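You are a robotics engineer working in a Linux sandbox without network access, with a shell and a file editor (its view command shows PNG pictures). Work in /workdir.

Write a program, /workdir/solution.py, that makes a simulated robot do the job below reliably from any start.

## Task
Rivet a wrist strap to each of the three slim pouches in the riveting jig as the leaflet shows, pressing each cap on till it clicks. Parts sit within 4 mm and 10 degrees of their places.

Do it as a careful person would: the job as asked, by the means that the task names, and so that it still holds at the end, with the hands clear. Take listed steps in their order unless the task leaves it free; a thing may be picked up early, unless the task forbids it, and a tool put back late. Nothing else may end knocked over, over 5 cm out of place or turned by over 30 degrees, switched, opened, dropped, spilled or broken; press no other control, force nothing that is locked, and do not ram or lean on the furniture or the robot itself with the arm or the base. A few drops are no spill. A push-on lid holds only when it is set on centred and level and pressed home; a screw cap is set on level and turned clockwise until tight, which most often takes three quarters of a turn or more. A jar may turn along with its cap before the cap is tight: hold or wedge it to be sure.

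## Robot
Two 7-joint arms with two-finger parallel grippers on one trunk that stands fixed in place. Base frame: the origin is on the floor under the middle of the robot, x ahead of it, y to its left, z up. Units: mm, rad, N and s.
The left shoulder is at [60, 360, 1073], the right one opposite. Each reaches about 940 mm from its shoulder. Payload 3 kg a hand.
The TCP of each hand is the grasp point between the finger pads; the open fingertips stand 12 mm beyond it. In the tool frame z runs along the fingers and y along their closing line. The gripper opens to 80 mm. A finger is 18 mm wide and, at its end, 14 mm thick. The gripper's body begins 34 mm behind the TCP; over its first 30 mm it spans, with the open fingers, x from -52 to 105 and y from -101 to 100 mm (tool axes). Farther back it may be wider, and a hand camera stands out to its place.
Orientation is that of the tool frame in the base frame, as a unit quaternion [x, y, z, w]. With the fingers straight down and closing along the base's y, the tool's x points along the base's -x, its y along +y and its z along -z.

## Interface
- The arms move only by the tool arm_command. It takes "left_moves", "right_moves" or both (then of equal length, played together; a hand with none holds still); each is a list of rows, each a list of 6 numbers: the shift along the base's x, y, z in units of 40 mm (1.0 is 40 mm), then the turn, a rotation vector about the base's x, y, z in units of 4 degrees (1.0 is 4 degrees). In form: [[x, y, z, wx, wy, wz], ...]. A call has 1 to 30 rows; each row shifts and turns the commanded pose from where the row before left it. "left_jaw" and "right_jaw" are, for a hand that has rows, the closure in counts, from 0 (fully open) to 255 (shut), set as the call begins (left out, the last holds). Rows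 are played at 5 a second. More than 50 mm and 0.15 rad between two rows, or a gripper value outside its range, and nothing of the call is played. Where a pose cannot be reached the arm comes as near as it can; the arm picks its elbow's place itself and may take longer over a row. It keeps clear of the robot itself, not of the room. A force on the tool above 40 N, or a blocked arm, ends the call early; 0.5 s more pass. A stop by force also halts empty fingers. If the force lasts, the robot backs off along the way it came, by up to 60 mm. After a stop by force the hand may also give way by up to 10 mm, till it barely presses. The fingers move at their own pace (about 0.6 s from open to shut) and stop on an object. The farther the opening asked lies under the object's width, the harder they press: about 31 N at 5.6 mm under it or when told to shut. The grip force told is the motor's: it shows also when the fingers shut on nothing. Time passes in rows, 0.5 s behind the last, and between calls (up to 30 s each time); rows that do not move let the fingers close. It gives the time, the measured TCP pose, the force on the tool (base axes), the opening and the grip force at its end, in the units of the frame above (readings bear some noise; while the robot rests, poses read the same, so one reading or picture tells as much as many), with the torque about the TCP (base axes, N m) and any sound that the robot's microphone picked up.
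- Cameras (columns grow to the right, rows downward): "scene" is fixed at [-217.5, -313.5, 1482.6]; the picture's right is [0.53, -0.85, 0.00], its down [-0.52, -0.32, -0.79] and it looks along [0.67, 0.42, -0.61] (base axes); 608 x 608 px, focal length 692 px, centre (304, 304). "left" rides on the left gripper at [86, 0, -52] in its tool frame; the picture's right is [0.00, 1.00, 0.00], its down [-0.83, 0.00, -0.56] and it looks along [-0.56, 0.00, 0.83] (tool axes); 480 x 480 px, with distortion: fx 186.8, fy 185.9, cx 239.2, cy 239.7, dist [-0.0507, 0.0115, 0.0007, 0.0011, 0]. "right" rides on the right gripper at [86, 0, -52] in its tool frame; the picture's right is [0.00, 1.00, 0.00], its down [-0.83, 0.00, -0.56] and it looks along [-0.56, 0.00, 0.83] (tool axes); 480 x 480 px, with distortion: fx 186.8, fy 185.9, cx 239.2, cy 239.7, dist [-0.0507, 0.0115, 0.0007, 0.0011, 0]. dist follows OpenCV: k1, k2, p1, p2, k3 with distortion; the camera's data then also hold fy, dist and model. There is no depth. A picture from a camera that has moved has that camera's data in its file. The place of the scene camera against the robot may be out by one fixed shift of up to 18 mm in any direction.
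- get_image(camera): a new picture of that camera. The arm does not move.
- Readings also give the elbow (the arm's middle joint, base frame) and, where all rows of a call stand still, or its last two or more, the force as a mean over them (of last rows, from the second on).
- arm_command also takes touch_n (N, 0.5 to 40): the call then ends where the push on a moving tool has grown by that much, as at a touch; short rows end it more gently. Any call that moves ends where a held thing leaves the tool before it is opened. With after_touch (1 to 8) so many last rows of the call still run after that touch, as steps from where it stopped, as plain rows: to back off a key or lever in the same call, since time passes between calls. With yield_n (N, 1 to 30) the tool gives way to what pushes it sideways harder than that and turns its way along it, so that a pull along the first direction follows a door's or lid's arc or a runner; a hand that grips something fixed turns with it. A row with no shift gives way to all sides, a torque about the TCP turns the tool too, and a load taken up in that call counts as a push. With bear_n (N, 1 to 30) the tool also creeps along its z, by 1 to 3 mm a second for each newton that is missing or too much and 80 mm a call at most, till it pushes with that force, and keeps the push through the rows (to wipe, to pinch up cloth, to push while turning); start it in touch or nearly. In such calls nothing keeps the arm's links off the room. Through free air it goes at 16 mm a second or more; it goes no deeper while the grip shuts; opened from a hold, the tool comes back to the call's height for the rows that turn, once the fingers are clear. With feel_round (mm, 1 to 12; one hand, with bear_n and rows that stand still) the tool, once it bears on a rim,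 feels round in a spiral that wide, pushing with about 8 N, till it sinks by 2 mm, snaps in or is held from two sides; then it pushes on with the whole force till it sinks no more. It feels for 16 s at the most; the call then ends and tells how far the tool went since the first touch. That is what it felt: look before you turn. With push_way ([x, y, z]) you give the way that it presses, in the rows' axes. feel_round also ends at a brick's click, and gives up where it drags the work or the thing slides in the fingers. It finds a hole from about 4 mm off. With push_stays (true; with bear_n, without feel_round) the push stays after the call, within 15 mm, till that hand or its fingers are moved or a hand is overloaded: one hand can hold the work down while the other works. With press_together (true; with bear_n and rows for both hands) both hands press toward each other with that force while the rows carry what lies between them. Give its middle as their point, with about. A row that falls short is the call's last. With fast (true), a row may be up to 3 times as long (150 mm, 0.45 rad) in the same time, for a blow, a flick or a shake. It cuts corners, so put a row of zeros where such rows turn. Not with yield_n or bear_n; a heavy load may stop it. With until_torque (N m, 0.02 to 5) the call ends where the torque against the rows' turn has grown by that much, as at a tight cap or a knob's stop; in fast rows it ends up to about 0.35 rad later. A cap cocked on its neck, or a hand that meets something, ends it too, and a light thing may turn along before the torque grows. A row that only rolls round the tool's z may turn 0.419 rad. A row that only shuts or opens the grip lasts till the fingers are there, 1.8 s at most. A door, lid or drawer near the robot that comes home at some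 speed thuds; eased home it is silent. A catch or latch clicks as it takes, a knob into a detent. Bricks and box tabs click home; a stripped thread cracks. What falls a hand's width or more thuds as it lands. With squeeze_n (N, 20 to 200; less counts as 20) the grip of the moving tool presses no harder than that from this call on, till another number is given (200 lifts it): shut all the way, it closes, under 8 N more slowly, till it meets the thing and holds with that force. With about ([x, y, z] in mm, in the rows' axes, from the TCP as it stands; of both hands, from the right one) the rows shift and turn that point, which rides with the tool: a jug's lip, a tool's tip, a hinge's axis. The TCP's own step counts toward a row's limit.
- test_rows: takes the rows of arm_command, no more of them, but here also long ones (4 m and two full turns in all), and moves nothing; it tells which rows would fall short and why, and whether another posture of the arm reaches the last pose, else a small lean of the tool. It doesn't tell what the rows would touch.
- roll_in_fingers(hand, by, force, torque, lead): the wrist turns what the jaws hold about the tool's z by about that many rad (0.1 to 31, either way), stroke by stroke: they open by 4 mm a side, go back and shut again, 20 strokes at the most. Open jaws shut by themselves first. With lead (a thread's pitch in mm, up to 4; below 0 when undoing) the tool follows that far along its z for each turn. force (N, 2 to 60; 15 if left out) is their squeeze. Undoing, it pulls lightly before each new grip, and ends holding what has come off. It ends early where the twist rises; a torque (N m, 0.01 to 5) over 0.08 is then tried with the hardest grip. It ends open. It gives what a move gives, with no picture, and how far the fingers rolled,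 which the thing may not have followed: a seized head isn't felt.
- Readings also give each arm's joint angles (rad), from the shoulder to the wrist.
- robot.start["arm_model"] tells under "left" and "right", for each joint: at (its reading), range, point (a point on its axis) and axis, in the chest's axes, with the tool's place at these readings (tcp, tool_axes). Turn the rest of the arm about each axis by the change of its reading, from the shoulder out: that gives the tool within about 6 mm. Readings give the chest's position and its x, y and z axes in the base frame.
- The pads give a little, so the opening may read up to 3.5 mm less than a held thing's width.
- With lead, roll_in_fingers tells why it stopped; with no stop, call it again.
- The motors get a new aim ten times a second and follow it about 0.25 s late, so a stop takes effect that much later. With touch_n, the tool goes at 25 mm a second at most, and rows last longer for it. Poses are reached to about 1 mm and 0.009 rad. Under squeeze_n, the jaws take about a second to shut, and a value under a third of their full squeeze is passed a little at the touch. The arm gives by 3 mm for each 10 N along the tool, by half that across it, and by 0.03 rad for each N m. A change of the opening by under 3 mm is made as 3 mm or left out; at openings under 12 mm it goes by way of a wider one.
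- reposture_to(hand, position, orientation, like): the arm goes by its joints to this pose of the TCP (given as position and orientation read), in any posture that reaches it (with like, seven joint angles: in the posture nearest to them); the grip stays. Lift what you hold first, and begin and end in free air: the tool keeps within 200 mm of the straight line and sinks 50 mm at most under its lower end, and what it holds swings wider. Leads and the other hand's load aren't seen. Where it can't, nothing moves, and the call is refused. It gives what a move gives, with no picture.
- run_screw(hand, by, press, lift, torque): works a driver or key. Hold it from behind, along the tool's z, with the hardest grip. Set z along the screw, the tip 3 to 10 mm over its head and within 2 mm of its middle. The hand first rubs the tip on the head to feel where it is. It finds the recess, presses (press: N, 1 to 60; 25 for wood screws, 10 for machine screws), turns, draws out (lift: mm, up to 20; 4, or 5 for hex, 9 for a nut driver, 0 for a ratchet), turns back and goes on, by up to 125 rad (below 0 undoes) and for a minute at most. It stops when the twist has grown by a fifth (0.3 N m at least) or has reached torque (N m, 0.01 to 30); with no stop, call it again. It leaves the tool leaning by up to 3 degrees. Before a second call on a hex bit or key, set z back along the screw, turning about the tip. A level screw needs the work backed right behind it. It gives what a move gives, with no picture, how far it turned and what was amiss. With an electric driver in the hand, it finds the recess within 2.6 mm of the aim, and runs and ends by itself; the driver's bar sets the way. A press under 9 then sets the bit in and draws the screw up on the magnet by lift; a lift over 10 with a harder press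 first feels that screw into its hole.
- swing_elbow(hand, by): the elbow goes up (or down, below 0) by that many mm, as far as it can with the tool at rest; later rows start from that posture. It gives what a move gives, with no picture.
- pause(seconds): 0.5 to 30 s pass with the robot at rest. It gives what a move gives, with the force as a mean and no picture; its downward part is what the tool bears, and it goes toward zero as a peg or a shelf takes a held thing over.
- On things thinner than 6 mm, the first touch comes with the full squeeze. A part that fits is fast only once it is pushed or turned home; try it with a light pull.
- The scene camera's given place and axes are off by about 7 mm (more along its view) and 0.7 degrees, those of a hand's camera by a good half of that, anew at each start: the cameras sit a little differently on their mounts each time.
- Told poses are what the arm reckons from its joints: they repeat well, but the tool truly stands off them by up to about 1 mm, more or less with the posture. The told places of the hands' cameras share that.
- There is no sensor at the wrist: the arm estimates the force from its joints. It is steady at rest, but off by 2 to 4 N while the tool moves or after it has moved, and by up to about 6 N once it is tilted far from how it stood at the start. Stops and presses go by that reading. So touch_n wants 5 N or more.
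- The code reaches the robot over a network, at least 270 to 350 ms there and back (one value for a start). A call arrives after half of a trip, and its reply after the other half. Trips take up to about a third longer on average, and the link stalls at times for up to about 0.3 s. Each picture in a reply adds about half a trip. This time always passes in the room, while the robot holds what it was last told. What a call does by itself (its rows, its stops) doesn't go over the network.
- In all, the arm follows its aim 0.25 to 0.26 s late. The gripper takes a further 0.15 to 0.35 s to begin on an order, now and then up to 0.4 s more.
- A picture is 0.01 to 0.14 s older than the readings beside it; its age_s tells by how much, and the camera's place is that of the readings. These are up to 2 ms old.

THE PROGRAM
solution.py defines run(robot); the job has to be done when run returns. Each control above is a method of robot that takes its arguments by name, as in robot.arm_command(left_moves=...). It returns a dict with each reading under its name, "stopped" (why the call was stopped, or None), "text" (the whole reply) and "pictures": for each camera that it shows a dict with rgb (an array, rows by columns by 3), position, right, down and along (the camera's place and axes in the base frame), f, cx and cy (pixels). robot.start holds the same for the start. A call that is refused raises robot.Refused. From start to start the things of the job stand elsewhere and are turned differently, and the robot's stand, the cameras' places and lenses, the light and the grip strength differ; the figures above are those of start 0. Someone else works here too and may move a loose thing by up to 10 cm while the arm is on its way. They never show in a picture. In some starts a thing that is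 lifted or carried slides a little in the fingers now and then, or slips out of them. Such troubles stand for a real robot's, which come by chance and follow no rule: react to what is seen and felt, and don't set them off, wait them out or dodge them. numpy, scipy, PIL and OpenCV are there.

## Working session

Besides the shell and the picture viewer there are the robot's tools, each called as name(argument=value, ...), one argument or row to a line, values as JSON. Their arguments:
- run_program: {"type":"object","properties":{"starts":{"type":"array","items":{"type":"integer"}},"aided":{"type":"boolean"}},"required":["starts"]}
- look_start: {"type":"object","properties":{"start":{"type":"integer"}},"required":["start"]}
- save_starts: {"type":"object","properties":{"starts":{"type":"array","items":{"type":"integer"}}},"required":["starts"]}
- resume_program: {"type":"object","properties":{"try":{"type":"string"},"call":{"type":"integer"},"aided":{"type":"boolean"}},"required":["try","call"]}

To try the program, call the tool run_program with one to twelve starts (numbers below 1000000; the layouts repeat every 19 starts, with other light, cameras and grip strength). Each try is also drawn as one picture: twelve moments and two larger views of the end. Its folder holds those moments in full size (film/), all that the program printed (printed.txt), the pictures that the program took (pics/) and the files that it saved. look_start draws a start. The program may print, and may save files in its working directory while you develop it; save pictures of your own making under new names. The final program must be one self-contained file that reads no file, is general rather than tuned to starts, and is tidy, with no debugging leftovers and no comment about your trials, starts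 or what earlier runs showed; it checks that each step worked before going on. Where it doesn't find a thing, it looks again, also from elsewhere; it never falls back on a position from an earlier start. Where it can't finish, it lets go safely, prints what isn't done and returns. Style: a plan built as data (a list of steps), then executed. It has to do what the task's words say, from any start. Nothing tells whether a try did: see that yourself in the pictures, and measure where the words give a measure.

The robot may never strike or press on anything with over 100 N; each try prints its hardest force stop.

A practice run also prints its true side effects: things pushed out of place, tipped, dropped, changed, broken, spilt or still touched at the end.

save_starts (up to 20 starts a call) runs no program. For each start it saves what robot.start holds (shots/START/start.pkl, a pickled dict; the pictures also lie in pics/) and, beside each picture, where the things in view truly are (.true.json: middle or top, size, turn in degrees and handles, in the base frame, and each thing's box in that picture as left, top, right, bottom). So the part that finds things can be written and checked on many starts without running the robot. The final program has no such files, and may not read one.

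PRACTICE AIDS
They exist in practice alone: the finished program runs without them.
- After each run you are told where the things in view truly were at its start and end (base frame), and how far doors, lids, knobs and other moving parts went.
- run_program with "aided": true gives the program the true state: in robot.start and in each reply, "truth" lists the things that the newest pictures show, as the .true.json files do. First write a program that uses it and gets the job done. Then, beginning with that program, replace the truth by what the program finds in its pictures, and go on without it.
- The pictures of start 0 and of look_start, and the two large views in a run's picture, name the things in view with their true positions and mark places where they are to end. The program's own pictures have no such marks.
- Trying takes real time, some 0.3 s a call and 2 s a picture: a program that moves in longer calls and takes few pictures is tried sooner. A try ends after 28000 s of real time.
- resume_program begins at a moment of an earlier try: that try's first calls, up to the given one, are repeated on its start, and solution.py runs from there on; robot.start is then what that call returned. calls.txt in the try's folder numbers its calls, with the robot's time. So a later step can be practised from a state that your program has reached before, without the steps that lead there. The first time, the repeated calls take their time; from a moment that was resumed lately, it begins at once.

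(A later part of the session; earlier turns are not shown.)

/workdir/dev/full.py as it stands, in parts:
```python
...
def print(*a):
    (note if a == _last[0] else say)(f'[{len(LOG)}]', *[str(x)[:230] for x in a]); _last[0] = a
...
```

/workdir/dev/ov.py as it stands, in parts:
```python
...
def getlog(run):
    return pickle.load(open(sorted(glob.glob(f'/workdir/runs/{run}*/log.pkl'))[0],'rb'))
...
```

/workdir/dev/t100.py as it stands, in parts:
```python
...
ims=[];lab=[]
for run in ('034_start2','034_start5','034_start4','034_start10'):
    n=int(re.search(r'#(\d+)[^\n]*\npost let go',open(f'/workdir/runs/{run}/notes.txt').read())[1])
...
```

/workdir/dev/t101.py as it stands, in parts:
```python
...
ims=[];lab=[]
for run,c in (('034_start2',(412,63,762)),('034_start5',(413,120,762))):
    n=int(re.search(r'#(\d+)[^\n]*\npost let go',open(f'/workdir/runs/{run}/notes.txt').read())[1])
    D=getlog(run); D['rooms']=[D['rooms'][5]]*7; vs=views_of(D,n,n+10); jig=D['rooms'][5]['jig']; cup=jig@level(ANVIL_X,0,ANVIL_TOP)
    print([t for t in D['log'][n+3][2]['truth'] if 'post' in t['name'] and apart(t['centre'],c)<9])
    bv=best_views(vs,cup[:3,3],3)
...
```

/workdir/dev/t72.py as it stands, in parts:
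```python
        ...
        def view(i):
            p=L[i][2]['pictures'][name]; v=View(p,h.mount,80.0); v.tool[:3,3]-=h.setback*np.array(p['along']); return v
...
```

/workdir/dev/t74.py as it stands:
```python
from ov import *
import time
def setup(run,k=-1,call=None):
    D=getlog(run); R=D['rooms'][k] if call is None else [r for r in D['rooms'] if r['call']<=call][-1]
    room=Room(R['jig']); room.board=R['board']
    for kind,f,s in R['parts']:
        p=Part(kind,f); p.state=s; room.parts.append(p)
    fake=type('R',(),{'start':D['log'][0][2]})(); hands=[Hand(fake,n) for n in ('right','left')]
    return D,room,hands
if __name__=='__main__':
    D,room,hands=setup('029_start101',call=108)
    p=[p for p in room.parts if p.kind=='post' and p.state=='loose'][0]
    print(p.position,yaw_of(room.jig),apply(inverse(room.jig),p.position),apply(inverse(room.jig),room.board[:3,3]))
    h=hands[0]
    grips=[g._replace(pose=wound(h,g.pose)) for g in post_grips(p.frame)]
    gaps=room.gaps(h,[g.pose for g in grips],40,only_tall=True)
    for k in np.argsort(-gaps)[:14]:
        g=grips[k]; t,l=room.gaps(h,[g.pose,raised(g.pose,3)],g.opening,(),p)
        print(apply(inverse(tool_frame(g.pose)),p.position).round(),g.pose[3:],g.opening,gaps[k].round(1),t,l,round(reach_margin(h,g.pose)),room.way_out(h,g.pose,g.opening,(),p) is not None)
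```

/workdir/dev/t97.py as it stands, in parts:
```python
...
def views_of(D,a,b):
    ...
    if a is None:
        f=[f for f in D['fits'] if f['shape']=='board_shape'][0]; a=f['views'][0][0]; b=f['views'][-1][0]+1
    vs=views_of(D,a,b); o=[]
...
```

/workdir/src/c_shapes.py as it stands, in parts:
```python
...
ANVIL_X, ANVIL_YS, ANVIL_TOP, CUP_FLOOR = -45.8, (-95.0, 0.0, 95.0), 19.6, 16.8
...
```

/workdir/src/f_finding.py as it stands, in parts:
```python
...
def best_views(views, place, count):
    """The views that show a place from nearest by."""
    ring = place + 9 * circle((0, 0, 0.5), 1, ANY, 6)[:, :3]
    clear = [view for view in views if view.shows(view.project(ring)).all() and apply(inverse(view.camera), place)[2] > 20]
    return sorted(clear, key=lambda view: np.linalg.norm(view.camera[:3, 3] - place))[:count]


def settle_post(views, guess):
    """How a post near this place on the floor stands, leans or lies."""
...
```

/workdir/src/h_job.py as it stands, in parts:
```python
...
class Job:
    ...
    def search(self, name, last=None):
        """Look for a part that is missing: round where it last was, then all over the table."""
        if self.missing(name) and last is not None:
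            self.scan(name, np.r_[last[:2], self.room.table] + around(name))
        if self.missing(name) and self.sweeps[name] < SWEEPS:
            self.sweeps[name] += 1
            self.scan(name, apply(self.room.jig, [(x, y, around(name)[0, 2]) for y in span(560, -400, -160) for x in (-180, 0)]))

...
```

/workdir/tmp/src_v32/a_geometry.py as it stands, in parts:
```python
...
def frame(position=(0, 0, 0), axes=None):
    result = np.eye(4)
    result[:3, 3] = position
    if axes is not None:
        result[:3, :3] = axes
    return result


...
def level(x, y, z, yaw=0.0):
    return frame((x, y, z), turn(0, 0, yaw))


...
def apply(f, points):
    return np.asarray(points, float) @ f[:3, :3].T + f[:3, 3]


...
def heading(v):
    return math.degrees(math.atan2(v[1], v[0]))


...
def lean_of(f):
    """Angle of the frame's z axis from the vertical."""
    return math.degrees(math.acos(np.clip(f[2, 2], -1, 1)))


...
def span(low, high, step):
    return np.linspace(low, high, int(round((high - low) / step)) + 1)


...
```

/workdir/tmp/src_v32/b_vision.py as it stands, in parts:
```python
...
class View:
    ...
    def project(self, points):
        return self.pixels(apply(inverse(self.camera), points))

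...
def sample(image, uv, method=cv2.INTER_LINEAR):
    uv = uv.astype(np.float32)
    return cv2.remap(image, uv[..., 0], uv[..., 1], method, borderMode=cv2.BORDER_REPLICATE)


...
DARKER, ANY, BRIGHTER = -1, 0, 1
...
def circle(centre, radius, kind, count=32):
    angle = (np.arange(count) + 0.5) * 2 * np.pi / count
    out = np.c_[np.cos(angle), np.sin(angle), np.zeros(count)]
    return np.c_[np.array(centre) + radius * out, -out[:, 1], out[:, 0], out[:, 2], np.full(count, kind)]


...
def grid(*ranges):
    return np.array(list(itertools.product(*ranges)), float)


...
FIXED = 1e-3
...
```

View /workdir/tmp/a.png

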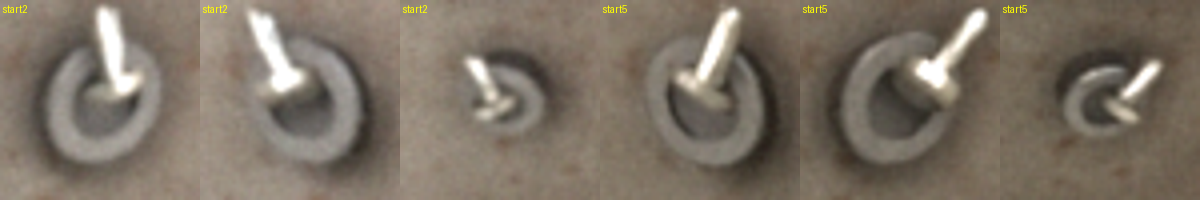

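```bash
cd /workdir/dev; cat > t102.py <<'E'
from t97 import *
import re
def glints(view, anvil):
    pts=apply(anvil,grid(span(-14,14,1),span(-14,14,1),[2]))
    top=np.median(sample(view.smooth, view.project(apply(anvil, circle((0,0,0),8.2,ANY,24)[:,:3]))[None]))
    b=sample(view.smooth,view.project(pts)[None])[0].mean(-1)>1.45*top
    return int(b.sum()), pts[b].mean(0) if b.any() else None
for run,c in (('034_start2',(412,63,762)),('034_start5',(413,120,762)),('034_start4',None),('034_start10',None),('034_start0',None),('034_start3',None),('034_start9',None),('034_start1',None)):
    n=int(re.search(r'#(\d+)[^\n]*\npost let go',open(f'/workdir/runs/{run}/notes.txt').read())[1])
    D=getlog(run); D['rooms']=[D['rooms'][5]]*7; vs=views_of(D,n,n+10)[:4]; jig=D['rooms'][5]['jig']
    f=[f for f in D['fits'] if f['shape']=='board_shape'][0]; v0=views_of(D,f['views'][0][0],f['views'][-1][0]+1)
    print(run[4:],[[glints(v,jig@level(ANVIL_X,y,ANVIL_TOP))[0] for v in best_views(w,apply(jig,(ANVIL_X,y,20)),3)] for w in (vs,v0) for y in ANVIL_YS])
    if c:
        cup=jig@level(ANVIL_X,0,ANVIL_TOP); bv=best_views(vs,cup[:3,3],3); g=np.mean([glints(v,cup)[1] for v in bv],0)
        for sp in (FIXED,7):
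            POST_POSTURES=(*POST_POSTURES[:2],(109,span(0,345,15),(0.5,1.5,1.5,10,sp,FIXED),0)); import lib; lib.POST_POSTURES=POST_POSTURES
            s=settle_post(bv,level(*g[:2],jig[2,3]+CUP_FLOOR)); print('  ',g.round(),apply(s.frame,(0,0,7.5)).round(1),round(lean_of(s.frame)),round(heading(s.frame[:3,2])),round(s.support,2),apply(s.frame,(0,0,15))[2]-jig[2,3])
E
python t102.py
```

```text
start2 [[0, 0, 0], [34, 40, 23], [0, 0, 1], [0, 0], [0, 2], [0]]
   [411.  62. 762.] [415.2  65.2 764.7] 0 -149 0.43 31.799996026768895
   [411.  62. 762.] [415.2  65.2 764.7] 0 -149 0.43 31.799996026768895
start5 [[0, 0, 0], [36, 45, 36], [0, 3, 3], [4, 0], [0, 1], [0]]
   [412. 120. 762.] [414.8 116.2 764.3] 0 162 0.5 31.799998870682543
   [412. 120. 762.] [412.1 120.1 761.7] 98 145 0.63 20.68442207561759
start4 [[0, 0, 0], [6, 12, 42], [0, 0, 1], [0, 0], [2, 2], [2]]
start10 [[0, 0, 0], [1, 5, 19], [0, 0, 5], [0, 0], [0, 0], [0]]
start0 [[0, 0, 0], [2, 0, 29], [0, 0, 2], [2, 1], [0], [9]]
start3 [[0, 0, 0], [4, 0, 17], [0, 0, 3], [0, 3], [0, 0], [0]]
start9 [[0, 0, 0], [0, 3, 3], [0, 0, 0], [0, 0], [0, 0], [0]]
start1 [[0, 0, 0], [0, 6, 16], [0, 0, 0], [0, 0], [0, 0], [0]]
```

```bash
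cd /workdir && ls && wc -l src/*.py && cat dev/mk.sh && ls dev | tr '\n' ' ' && ls runs 2>/dev/null | tail -5
```

```text
__pycache__
dev
pics
runs
shots
solution.py
src
start0
tmp
    92 src/a_geometry.py
   269 src/b_vision.py
   182 src/c_shapes.py
   182 src/d_hand.py
   247 src/e_room.py
   312 src/f_finding.py
   214 src/g_grips.py
   513 src/h_job.py
    55 src/y_plan.py
  2066 total
#!/bin/bash
cd /workdir; cat src/[a-y]_*.py dev/rec.py "$@" > solution.py; python -m py_compile solution.py && wc -l solution.py
base.py cal4.pkl caps.py cl.py data.py dl.py dv.py dv2.py e1.py e2.py e3.py e30.py e31.py e32.py e33.py e4.py e40.py e41.py e50.py e51.py e52.py e53.py e54.py e55.py e56.py e57.py e58.py ed.py ed24.py ed25.py ed26.py ed27.py ex.py flip.py full.py geo.py inject.py lay.py lib.py mk.sh mkcaps.py mkcaps2.py mkdrops.py mkres.py mkset.py nt.sh ov.py rec.py resume.py s1.py s2.py sv.py t1.py t10.py t100.py t101.py t102.py t11.py t12.py t13.py t14.py t15.py t16.py t17.py t18.py t19.py t2.py t20.py t21.py t22.py t23.py t24.py t25.py t26.py t27.py t28.py t29.py t3.py t30.py t31.py t32.py t33.py t34.py t35.py t36.py t37.py t38.py t39.py t4.py t40.py t41.py t42.py t43.py t44.py t45.py t46.py t47.py t48.py t49.py t5.py t50.py t51.py t52.py t6.py t60.py t61.py t62.py t63.py t64.py t65.py t66.py t67.py t68.py t69.py t7.py t70.py t71.py t72.py t73.py t74.py t75.py t76.py t77.py t78.py t79.py t8.py t80.py t81.py t82.py t83.py t84.py t85.py t86.py t87.py t9.py t90.py t91.py t92.py t93.py t94.py t95.py t96.py t97.py t98.py t99.py tr.py tr2.py view.py x1.py x2.py x3.py x4.py xc.py 034_start2
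034_start3
034_start4
034_start5
034_start9
```

```bash
cd /workdir && cat src/h_job.py
```

```text
# ---------------------------------------------------------------- the work

PARKED = (330.0, 560.0, 1000.0)
OVERVIEWS = ((380, 165), (380, 400), (380, -80))
CALIBRATION_VIEWS = (((-85, 0, 200), 0, 0), ((-60, 30, 120), -30, 15), ((-110, -30, 110), 30, 0))
LEFT_VIEWS = ((-110, 260, 280), (-110, 460, 280))
RIGHT_VIEWS = ((-190, -60, 170), (-180, -240, 170), (-180, -410, 170), (0, -410, 170), (0, -260, 170))
BOARD_VIEWS = ((-140, 70, 200), (-140, -70, 200), (-20, 0, 200))
LIKELY = 0.4
SWEEPS = 3
FIRM = 6.5
PROBES = np.array([turn(0, 0, 137.5 * k) @ (0.5 * math.sqrt(k), 0, 0) for k in range(10)])
GLINT_SHIFT = np.array([0.4, 0.2])

Fitting = namedtuple('Fitting', 'seat lookout swoop shape spread doubt least edge snug stride rounds rise seen play')
Fitting.__doc__ = """How a part goes into the jig, where its `seat` is this high over the table. It is held at
`lookout` from there, which it comes down to from `swoop` higher, and measured by its `shape`, with this `spread`,
this `doubt` of its height and at `least` this support. Off centre it lands on an `edge` this high over the seat;
within `snug` it is in. `stride` scales the probes, of which there are so many `rounds`. The open fingers
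`rise`; then it must be `seen` with this support within `play` of its place."""
FITTINGS = {
    'post': Fitting(CUP_FLOOR, (0, 0, 23), 0, lambda eye, opening: head_shape(eye), FLAT, 1.0, 0.3,
                    2.5, 1.5, 1.6, 3, 25, 0.35, 1.5),
    'pouch': Fitting(PLATE[2], (17, 0, 29), 0, gripped_flap_shape, (2, 1, 0.7, FIXED, 1, 1.5), 0.01, 0.55,
                     12.5, 3.0, 1.0, 1, 30, 0.35, 2.5),
    'tab': Fitting(PLATE[2] + FLAP_TOP, (0, -20, 22), 18, lambda eye, opening: tab_shape(eye), (1, 1, FIXED, FIXED, 4, 2), 0.4, 0.35,
                   8.7, 2.5, 1.0, 3, 25, 0.2, 2.5),
    'cap': Fitting(CAP_RESTING, (4, 0, 18), 0, lambda eye, opening: gripped_cap_shape(eye), FLAT, 0.5, 0.5,
                   2.8, 1.2, 1.0, 3, 16, 0.6, 2.0),
}


def in_place(name, found, place):
    square = name in ('post', 'cap') or abs(yaw_of(inverse(place) @ found)) < 6
    return square and lean_of(found) < 8 and apart(found[:3, 3], place[:3, 3]) < FITTINGS[name].play


def around(name):
    """Places of the camera, from a spot on the table, for seeing a part that lies near it."""
    return np.array([(x, y, 260 if name == 'pouch' else 170) for x, y in ((-110, 60), (-110, -60), (-10, -60), (-10, 60))], float)


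def parked(hand):
    return np.array([PARKED[0], PARKED[1] * hand.side, PARKED[2], 0, 0])


class Job:
    """The steps of the plan and what they share. `done` holds the results of the steps so far."""

    def __init__(self, robot):
        self.left, self.right = self.hands = Hand(robot, 'left'), Hand(robot, 'right')
        self.active, self.room = None, None
        self.done, self.clicks_before = {}, {}
        self.lost, self.unsure, self.fallen, self.sweeps = [], [], set(), Counter()

    @property
    def clicks(self):
        return self.left.clicks + self.right.clicks

    # ------------------------------------------------------------ moving

    def park(self, hand):
        goal = parked(hand)
        if self.room:
            self.follow(hand, self.room.route(hand, goal, hand.opening, hand.load, hand.part))
        else:
            x, y, z, yaw, tilt = hand.pose
            hand.go((min(x, 380), y, max(z, PARKED[2]), yaw, tilt), goal)
        self.active = None

    def follow(self, hand, way, opening=None):
        """Go along a way; slowly, and minding any touch, where it runs close to the leaflet or the wall."""
        for goal in way:
            poses = np.linspace(hand.pose, goal, 2 + int(apart(hand.pose, goal) / 20))
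            gaps = self.room.gaps(hand, poses, hand.opening, hand.load, only_tall=True)
            for tight, run in itertools.groupby(zip(np.minimum(gaps[:-1], gaps[1:]) < 16, poses[1:]), lambda piece: piece[0]):
                options = {'step': 5, 'touch_n': 10} if tight else {'step': 20 if hand.part else 45}
                hand.go(list(run)[-1][1], opening=opening, **options)

    def travel(self, hand, goal, opening=None):
        """Go to a pose, with the other hand out of the way. An arm that has wound itself up is unwound."""
        if self.active not in (None, hand):
            self.park(self.active)
        for last in (False, True):
            if hand.twisted:
                self.park(hand)
                hand.untwist()
            self.active = hand
            try:
                return self.follow(hand, self.room.route(hand, goal, max(hand.opening, opening or 0), hand.load, hand.part), opening)
            except Trouble:
                if last or hand.dropped or not hand.twisted:
                    raise

    def hands_for(self, place):
        """Both hands, the handier one first."""
        return sorted(self.hands, key=lambda hand: apart(hand.shoulder, place) - 120 * (hand is self.active))

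    def able(self, station):
        """The hands that can work at a station."""
        return [hand for hand in self.hands if reach_margin(hand, np.r_[apply(self.room.anvil(station), (70, 0, 0)), 0, 0]) > 25]

    # ------------------------------------------------------------ looking

    def find_jig(self):
        for hand in self.hands:
            self.park(hand)
        for x, y in OVERVIEWS:
            self.left.go((x, y, PARKED[2], 0, 0))
            view = self.left.look()
            view.mount = NOMINAL_MOUNT @ nudge(locate_fingers(view).x)
            for found in spot_jig(view):
                self.room, self.active = Room(found.frame), self.left
                return
        raise Trouble('the jig is not in sight')

    def calibrate_camera(self, name):
        """The left hand also fixes the jig's place; the right one is then made to agree with it."""
        hand, views = getattr(self, name), []
        for (x, y, z), yaw, tilt in CALIBRATION_VIEWS:
            place = apply(self.room.jig, (x, y * hand.side - 70 * (hand is self.right), z))
            self.travel(hand, camera_pose(place, yaw * hand.side, tilt), OPEN)
            views.append(hand.look())
        found = calibrate(hand, views, self.room.jig)
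        note('calibrated', name, found.frame[:3, 3], found.support)
        if found.support < 0.45:
            raise Trouble(f'the {name} camera does not make out the jig')
        if hand is self.left:
            self.room.jig = found.frame
        else:
            shift = self.room.jig[:3, 3] - found.frame[:3, 3]
            hand.offset, hand.bias = hand.offset + shift, hand.bias + shift

    def glance(self, hand, pose, opening):
        """A list with the picture from a pose; it is empty if the hand does not get there."""
        try:
            self.travel(hand, pose, opening)
        except Trouble as trouble:
            note('glance', trouble)
            return []
        return [hand.look()]

    def look_over(self, places):
        """Pictures from above these places, or from as near to them as a hand gets."""
        views = []
        for place in places:
            for back, hand in itertools.product((0, 40, 80, 120, 160), self.hands_for(place)):
                pose = camera_pose(place - (back, 0, 0), 0)
                if self.room.allows(hand, pose, OPEN, tall=25):
                    views += self.glance(hand, pose, OPEN)
                    break
        return views

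    def look_closely(self, place, height, backs, count):
        """Up to so many pictures of a place, each from another side."""
        for hand in self.hands_for(place):
            poses, rays = [], []
            for back, yaw in itertools.product(backs, (0, 45, -45, 90, -90, 20, -20)):
                ray = turn(0, 0, yaw) @ (-back, 0, height)
                pose = camera_pose(place + ray, yaw)
                if len(poses) < count and all(unit(ray) @ other < 0.9 for other in rays) \
                        and not behind_leaflet(place + ray, place, self.room.jig) and self.room.allows(hand, pose, 30, low=8):
                    poses.append(pose)
                    rays.append(unit(ray))
            if poses:
                break
        return [view for pose in poses for view in self.glance(hand, pose, 30)]

    def examine(self, name, guess, views=(), least=None):
        """The frame of a part whose mark is near a guess, or None if there is none. Where the given
        pictures leave a doubt, closer ones are taken."""
        def settle(these):
            starts = self.room.floors_near(guess) if name == 'post' and len(these) > 1 else [guess]
            return ranked(kind.settle(these, start) for start in starts)[0] if these else Found(guess, 0)

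        kind, views = KINDS[name], best_views(views, guess[:3, 3], 3)
        if len(views) > 1 and name == 'post':
            found = settle(views)
            if found.support > 0.6 and lean_of(found.frame) < 1:
                return found.frame
        closer = self.look_closely(guess[:3, 3], kind.height, kind.backs, kind.views)
        found = settle(closer + views[:2] * (len(closer) == 1))
        note('examined', name, guess[:3, 3], '->', found.frame[:3, 3], round(yaw_of(found.frame)), round(lean_of(found.frame)), found.support)
        return found.frame if found.support >= (least or kind.least) else None

    def missing(self, name):
        return max(0, len(ANVIL_YS) - sum(part.kind == name and not part.doubted for part in self.room.parts))

    def gather(self, name, views):
        """Examine what looks like a part of this kind in the pictures, till none is missing."""
        def is_new(mark):
            return all(apart(mark, footprint(part)[:3, 3]) > 11 for part in self.room.parts if part.kind == name)

        for guess, _ in KINDS[name].spot(views, self.room)[:self.missing(name) + 6]:
            place = self.examine(name, guess, views) if self.missing(name) and is_new(guess[:3, 3]) else None
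            if place is not None and is_new(apply(place, KINDS[name].mark)):
                self.room.parts.append(Part(name, place))
                lay(self.room, self.room.parts[-1], place)

    def find_pouches(self):
        self.gather('pouch', self.look_over(apply(self.room.jig, LEFT_VIEWS)))

    def find_small_parts(self):
        room = self.room
        views = self.look_over(apply(room.jig, RIGHT_VIEWS))
        room.board = locate_board(views, room.jig)
        if room.board is None:
            raise Trouble('the board is not in sight')
        for y in BOARD_ROWS:
            room.parts += [Part('tab', room.board @ level(TAB_X, y, TAB_Z)), Part('cap', room.board @ level(CAP_X, y, CAP_Z))]
        self.gather('post', views)

    def follow_board(self):
        """Find the board anew. If it has moved, so has all that lies on it; tells whether it has."""
        room = self.room
        board = locate_board(self.look_over(room.board[:3, 3] + np.array(BOARD_VIEWS)), room.jig)
        note('board', board is not None and (board - room.board)[:3, 3])
        if board is None or apart(board[:3, 3], room.board[:3, 3]) < 3 and abs(yaw_of(board) - yaw_of(room.board)) < 2:
            return False
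        for part in filter(room.on_board, room.parts):
            part.frame = board @ inverse(room.board) @ part.frame
        room.board = board
        return True

    def scan(self, name, places):
        """Look for a missing part from these places. A pouch may first have to be pushed over."""
        views = self.look_over(places)
        self.gather(name, views)
        for place, _ in spot_standing(views, self.room)[:1] if name == 'pouch' and self.missing(name) else ():
            choice = choose_sweep(self.room, self.hands_for(place[:3, 3]), place)
            note('sweep', place[:3, 3], yaw_of(place), choice and choice[1:])
            if choice:
                hand, start, end = choice
                self.travel(hand, raised(start, 30), 0)
                hand.move(start, end, raised(end, 30), step=5, touch_n=8)
                self.gather(name, self.look_over(place[:3, 3] + around(name)))

    def search(self, name, last=None):
        """Look for a part that is missing: round where it last was, then all over the table."""
        if self.missing(name) and last is not None:
            self.scan(name, np.r_[last[:2], self.room.table] + around(name))
        if self.missing(name) and self.sweeps[name] < SWEEPS:
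            self.sweeps[name] += 1
            self.scan(name, apply(self.room.jig, [(x, y, around(name)[0, 2]) for y in span(560, -400, -160) for x in (-180, 0)]))

    def lose(self, part):
        self.room.parts.remove(part)
        self.lost.append(part)

    def find_again(self, part, least=None):
        """Take a closer look at where a part should be. Tells whether it is there."""
        place = self.examine(part.kind, footprint(part), least=least)
        if place is None:
            self.lose(part)
        else:
            lay(self.room, part, place)
        return place is not None

    # ------------------------------------------------------------ handling

    def pick(self, part, hand, grip):
        """Look at the part once more from above the grip, then take it and lift it."""
        room, kind, before = self.room, KINDS[part.kind], part.frame
        hover = room.way_out(hand, grip.pose, grip.opening, (), part)[-1]
        self.travel(hand, hover, grip.opening)
        upright = lean_of(part.frame) < 10
        found = locate([hand.look()], kind.shape, part.frame, kind.spread if upright else (0.7, 0.7, 0.7, FIXED, FIXED, FIXED), 4 * upright)
        if found.support >= LIKELY:
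            part.frame = found.frame
        elif room.on_board(part) and self.follow_board():
            raise Trouble('the board has been moved')
        elif self.find_again(part) and apart(part.position, before[:3, 3]) < 3 and part.frame[:3, 2] @ before[:3, 2] > 0.97:
            part.frame = frame(part.position, before[:3, :3]) if part.kind in ('post', 'cap') else part.frame
            self.travel(hand, hover, grip.opening)
        else:
            raise Trouble(f'a {part.kind} was no longer where it had been')
        change = part.frame @ inverse(before)
        pose = np.r_[apply(change, grip.pose[:3])[:2], grip.pose[2], grip.pose[3] + yaw_of(change), grip.pose[4]]
        way = room.way_out(hand, pose, grip.opening, (), part)
        part.spent.append((hand, pose))
        part.doubted = len(part.spent) > 1
        if not way:
            raise Trouble(f'no room round the {part.kind}')
        hand.move(*way[::-1], step=5, touch_n=8)
        if hand.short_of(pose) > 2.5:
            raise Trouble(f'the fingers met something beside the {part.kind}')
        if not pose[4] and pose[2] - FINGERTIP < room.floor(pose[:3], part) + 1.5:
            hand.move(raised(pose, -3), step=1, touch_n=5)
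        hand.set_jaws(0 if part.kind == 'post' else grip.width - FIRM, 4)
        if abs(hand.opening - grip.width) > 2 + 0.03 * grip.width and not (grip.grade and max(2, grip.width - 4.5) < hand.opening < grip.width + 10):
            hand.set_jaws(grip.opening)
            self.follow(hand, way[1:])
            self.find_again(part)
            raise Trouble(f'the fingers did not get the {part.kind}')
        hand.take(part, grip, kind.centre)
        part.spent, part.doubted = [], False
        self.follow(hand, (room.way_out(hand, hand.pose, hand.opening, hand.load, part) or way)[1:])

    def release(self, hand, place, rise=25):
        """Open the fingers and draw them up from the part, which should now lie at this place."""
        part = hand.give_up()
        part.frame = place
        hand.set_jaws(hand.grip.opening + 2)
        hand.go(withdrawn(hand.pose, rise), step=8)
        return part

    def set_down(self, hand, able):
        """Put what the hand holds on a free spot and see how it came to lie. What falls over is looked for anew."""
        pose, rest = choose_rest(self.room, hand, self.hands_for(hand.pose), able)
        hand.part.spent.append((hand, pose))
        self.travel(hand, raised(pose, 25))
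        hand.move(raised(pose, -6), step=1.5, touch_n=6)
        part = self.release(hand, rest)
        if is_flipping(pose):
            self.lose(part)
        else:
            self.find_again(part)

    def slide(self, part, hand, pose, shift):
        """Press on a part with the shut fingers and draw it along."""
        part.spent.append((hand, pose))
        self.travel(hand, raised(pose, 10), 0)
        hand.set_jaws(0)
        hand.move(raised(pose, -8), step=1.5, touch_n=5)
        hand.move(hand.pose + shift, step=3, bear_n=7)
        hand.go(raised(hand.pose, 20), step=8)
        part.frame = frame(shift[:3]) @ part.frame
        self.find_again(part)

    def loose(self, name, station, doubted=False):
        """The loose parts of a kind, the nearest to a station first; if some lie on the jig, only these."""
        parts = [part for part in self.room.parts if (part.kind, part.state, part.doubted) == (name, 'loose', doubted)]
        in_the_way = [part for part in parts if (np.abs(apply(inverse(self.room.jig), part.position)[:2]) < PLATE[:2]).all()]
        return sorted(in_the_way or parts, key=lambda part: apart(part.position, self.room.anvil(station)[:3, 3]))

    def choose(self, parts, station):
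        """The part that is easiest to get for a station, with its hand and grip; else None."""
        for limit, part in itertools.product((5, 15, math.inf), parts):
            choice = choose_grip(self.room, part, self.hands_for(part.position), self.able(station), limit, part.spent)
            if choice:
                return (part, *choice)
        return None

    def make_room(self, part, station):
        """Slide a part that cannot be taken where it lies, or else doubt it. The board would slide along with it."""
        slides = part.kind != 'post' and len(part.spent) < 3 and not self.room.on_board(part)
        choice = slides and choose_slide(self.room, part, self.hands_for(part.position), self.able(station))
        note('slide', part.kind, part.position, choice and choice[1:])
        if choice:
            self.slide(part, *choice)
        else:
            part.doubted = True

    def fetch(self, name, station):
        """Get a part of this kind into a hand, gripped as the jig needs it."""
        for _ in range(8):
            self.recover()
            if not self.loose(name, station):
                self.search(name)
            parts = self.loose(name, station)
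            choice = self.choose(parts or self.loose(name, station, True), station)
            if choice:
                part, hand, grip = choice
                note('grip', name, part.position, hand.name, grip)
                self.pick(part, hand, grip)
                if grip.grade == 0:
                    return hand
                self.set_down(hand, self.able(station))
            elif parts:
                self.make_room(parts[0], station)
            else:
                break
        raise Trouble(f'no {name} can be got at')

    def undo(self, name, station):
        """Note that a part has to be fitted anew."""
        part = self.done.pop((name, station))
        part.state = 'loose'
        self.unsure.append(part)

    def recover(self):
        """Clear up after trouble: put down what is still in the fingers and look for what is gone."""
        for hand in self.hands:
            if hand.dropped:
                self.fallen.add(hand.part.kind)
                self.lose(hand.give_up())
            elif hand.part:
                self.set_down(hand, self.hands)
        while self.unsure:
            self.find_again(self.unsure.pop())
        while self.lost:
            part = self.lost.pop()
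            self.search(part.kind, footprint(part)[:3, 3])

    # ------------------------------------------------------------ assembling

    def over(self, hand, place):
        """The pose that brings the held part's origin to a place, square to the jig."""
        twist = wrap(yaw_of(hand.tool @ hand.held) - hand.pose[3]) if hand.part.kind in ('pouch', 'tab') else 0
        return pose_at(place, hand.held[:3, 3], yaw_of(self.room.jig) - twist)

    def remeasure(self, hand, view, fitting, height_known):
        """Find in a picture how the part sits in the fingers. The picture gives only the line on
        which it lies; unless its height is known, take the point nearest to where it was thought to be."""
        guess = view.tool @ hand.held
        found = locate([view], lambda eye: fitting.shape(eye, view.opening), guess, fitting.spread, 3)
        if found.support < fitting.least:
            raise Trouble(f'the {hand.part.kind} does not sit in the fingers as it should')
        ray = found.frame[:3, 3] - view.camera[:3, 3]
        weighted = ray / np.square((0.5, 0.5, 0.01 if height_known else fitting.doubt))
        found.frame[:3, 3] -= ray * (weighted @ (found.frame - guess)[:3, 3]) / (weighted @ ray)
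        hand.held = inverse(view.tool) @ found.frame

    def height_over(self, hand, place):
        """How far the held part, where the fingers have it, is above this height."""
        height = hand.pose[2] - inverse(hand.held)[2, 3] - place[2]
        note('height', hand.part.kind, round(height, 1), 'off', apply(hand.tool, hand.held[:3, 3])[:2] - place[:2], hand.name)
        return height

    def thread(self, hand, seat, fitting):
        """Lower the held part to its seat; where it lands on an edge, try again close by. Tells whether
        it came down. If not, the touches have shown how high it sits in the fingers."""
        edge, heights = fitting.edge, []
        hand.go(self.over(hand, seat + (0, 0, edge + 8)), step=8)
        for probe in PROBES * fitting.stride:
            hand.go(self.over(hand, seat + probe + (0, 0, max([edge, *heights]) + 3)), step=2)
            hand.move(self.over(hand, seat + probe - (0, 0, 3)), step=1.2, touch_n=5)
            height = self.height_over(hand, seat)
            if fitting.snug <= height < edge - 4:
                hand.move(raised(hand.pose, -edge / 2), step=1, touch_n=7)
                height = self.height_over(hand, seat)
            if height < fitting.snug:
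                return True
            heights.append(height)
            hand.go(raised(hand.pose, max(edge, *heights) + 3 - height), step=5)
        hand.go(raised(hand.pose, 8), step=5)
        hand.held[2, 3] += (np.median(heights) - edge) * (fitting.rounds > 1)
        return False

    def confirm(self, part, place):
        """Take a closer look at a part that should lie at this place in the jig."""
        part.state = 'loose'
        if not (self.find_again(part, FITTINGS[part.kind].seen) and in_place(part.kind, part.frame, place)):
            raise Trouble(f'the {part.kind} does not lie in its place')
        part.state = 'fitted'
        return part

    def leave(self, hand, place, fitting):
        """Let go of the held part and make sure that it lies in its place."""
        part = self.release(hand, place, fitting.rise)
        found = locate([hand.look()], KINDS[part.kind].shape, place, KINDS[part.kind].spread)
        part.state = 'fitted'
        return part if found.support >= fitting.seen and in_place(part.kind, found.frame, place) else self.confirm(part, place)

    def sight(self, view, name, station):
        """Where in a picture a station takes this part: the anvil's cup, or else the post."""
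        anvil = self.room.anvil(station)
        if name == 'post':
            return locate([view], anvil_shape, anvil, FLAT, 3).frame[:2, 3]
        post = self.done['post', station].frame
        if name != 'pouch':
            low = PLATE[2] + FLAP_TOP + TAB_THICK * (name == 'cap') - CUP_FLOOR
            found = locate([view], lambda eye: stem_shape(eye, low), post, (0.6, 0.6, FIXED, FIXED, FIXED, FIXED), 0, (2.5, 1.5, 1.5))
        elif cup_is_empty(view, anvil):
            self.undo('post', station)
            raise Trouble('the post is no longer in its anvil')
        else:
            found = locate([view], post_shape, post, FLAT)
        return found.frame[:2, 3] + GLINT_SHIFT

    def fit_part(self, name, station):
        """Fetch a part, measure it in the fingers and against the station, lower it there and leave it.
        A pouch that has fallen may have knocked another one off its post."""
        if name == 'tab' and 'pouch' in self.fallen:
            pouch = self.done.pop(('pouch', station))
            self.done['pouch', station] = self.confirm(pouch, pouch.frame)
        hand, fitting = self.fetch(name, station), FITTINGS[name]
        seat = np.r_[self.room.anvil(station)[:2, 3], self.room.table + fitting.seat]
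        self.clicks_before[station] = self.clicks
        for count in range(fitting.rounds):
            self.travel(hand, self.over(hand, seat + fitting.lookout + (0, 0, fitting.swoop)))
            if fitting.swoop:
                hand.go(self.over(hand, seat + fitting.lookout), step=10)
            view = hand.look()
            seat[:2] = self.sight(view, name, station)
            self.remeasure(hand, view, fitting, count > 0)
            if self.thread(hand, seat, fitting):
                return self.leave(hand, level(*seat, yaw_of(self.room.jig)), fitting)
        raise Trouble(f'the {name} does not go into its place')

    def press_cap(self, station):
        cap = self.done['cap', station]
        hand = [hand for hand in self.hands_for(cap.position) if hand in self.able(station)][0]
        top = pose_at(cap.position + (0, 0, CAP_TOP), (0, 0, FINGERTIP), yaw_of(self.room.jig))
        self.travel(hand, raised(top, 7), 0)
        hand.set_jaws(0)
        hand.move(raised(top, -4), step=1, touch_n=5)
        note('press touch', hand.pose[2] - self.room.table)
        pushed = 0.0
        while self.clicks == self.clicks_before[station] and pushed < 24 and hand.reading('force')[2] < 32:
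            hand.send([(0, 0, -1.5 / 40, 0, 0, 0), STILL])
            pushed += 1.5
        note('pressed', self.clicks - self.clicks_before[station], pushed, hand.reading('force'))
        hand.send([(0, 0, (pushed + 16) / 160, 0, 0, 0)] * 4)
        if self.clicks == self.clicks_before[station]:
            self.undo('cap', station)
            raise Trouble('the cap did not click')

    def clear_hands(self):
        if self.active:
            self.park(self.active)
```

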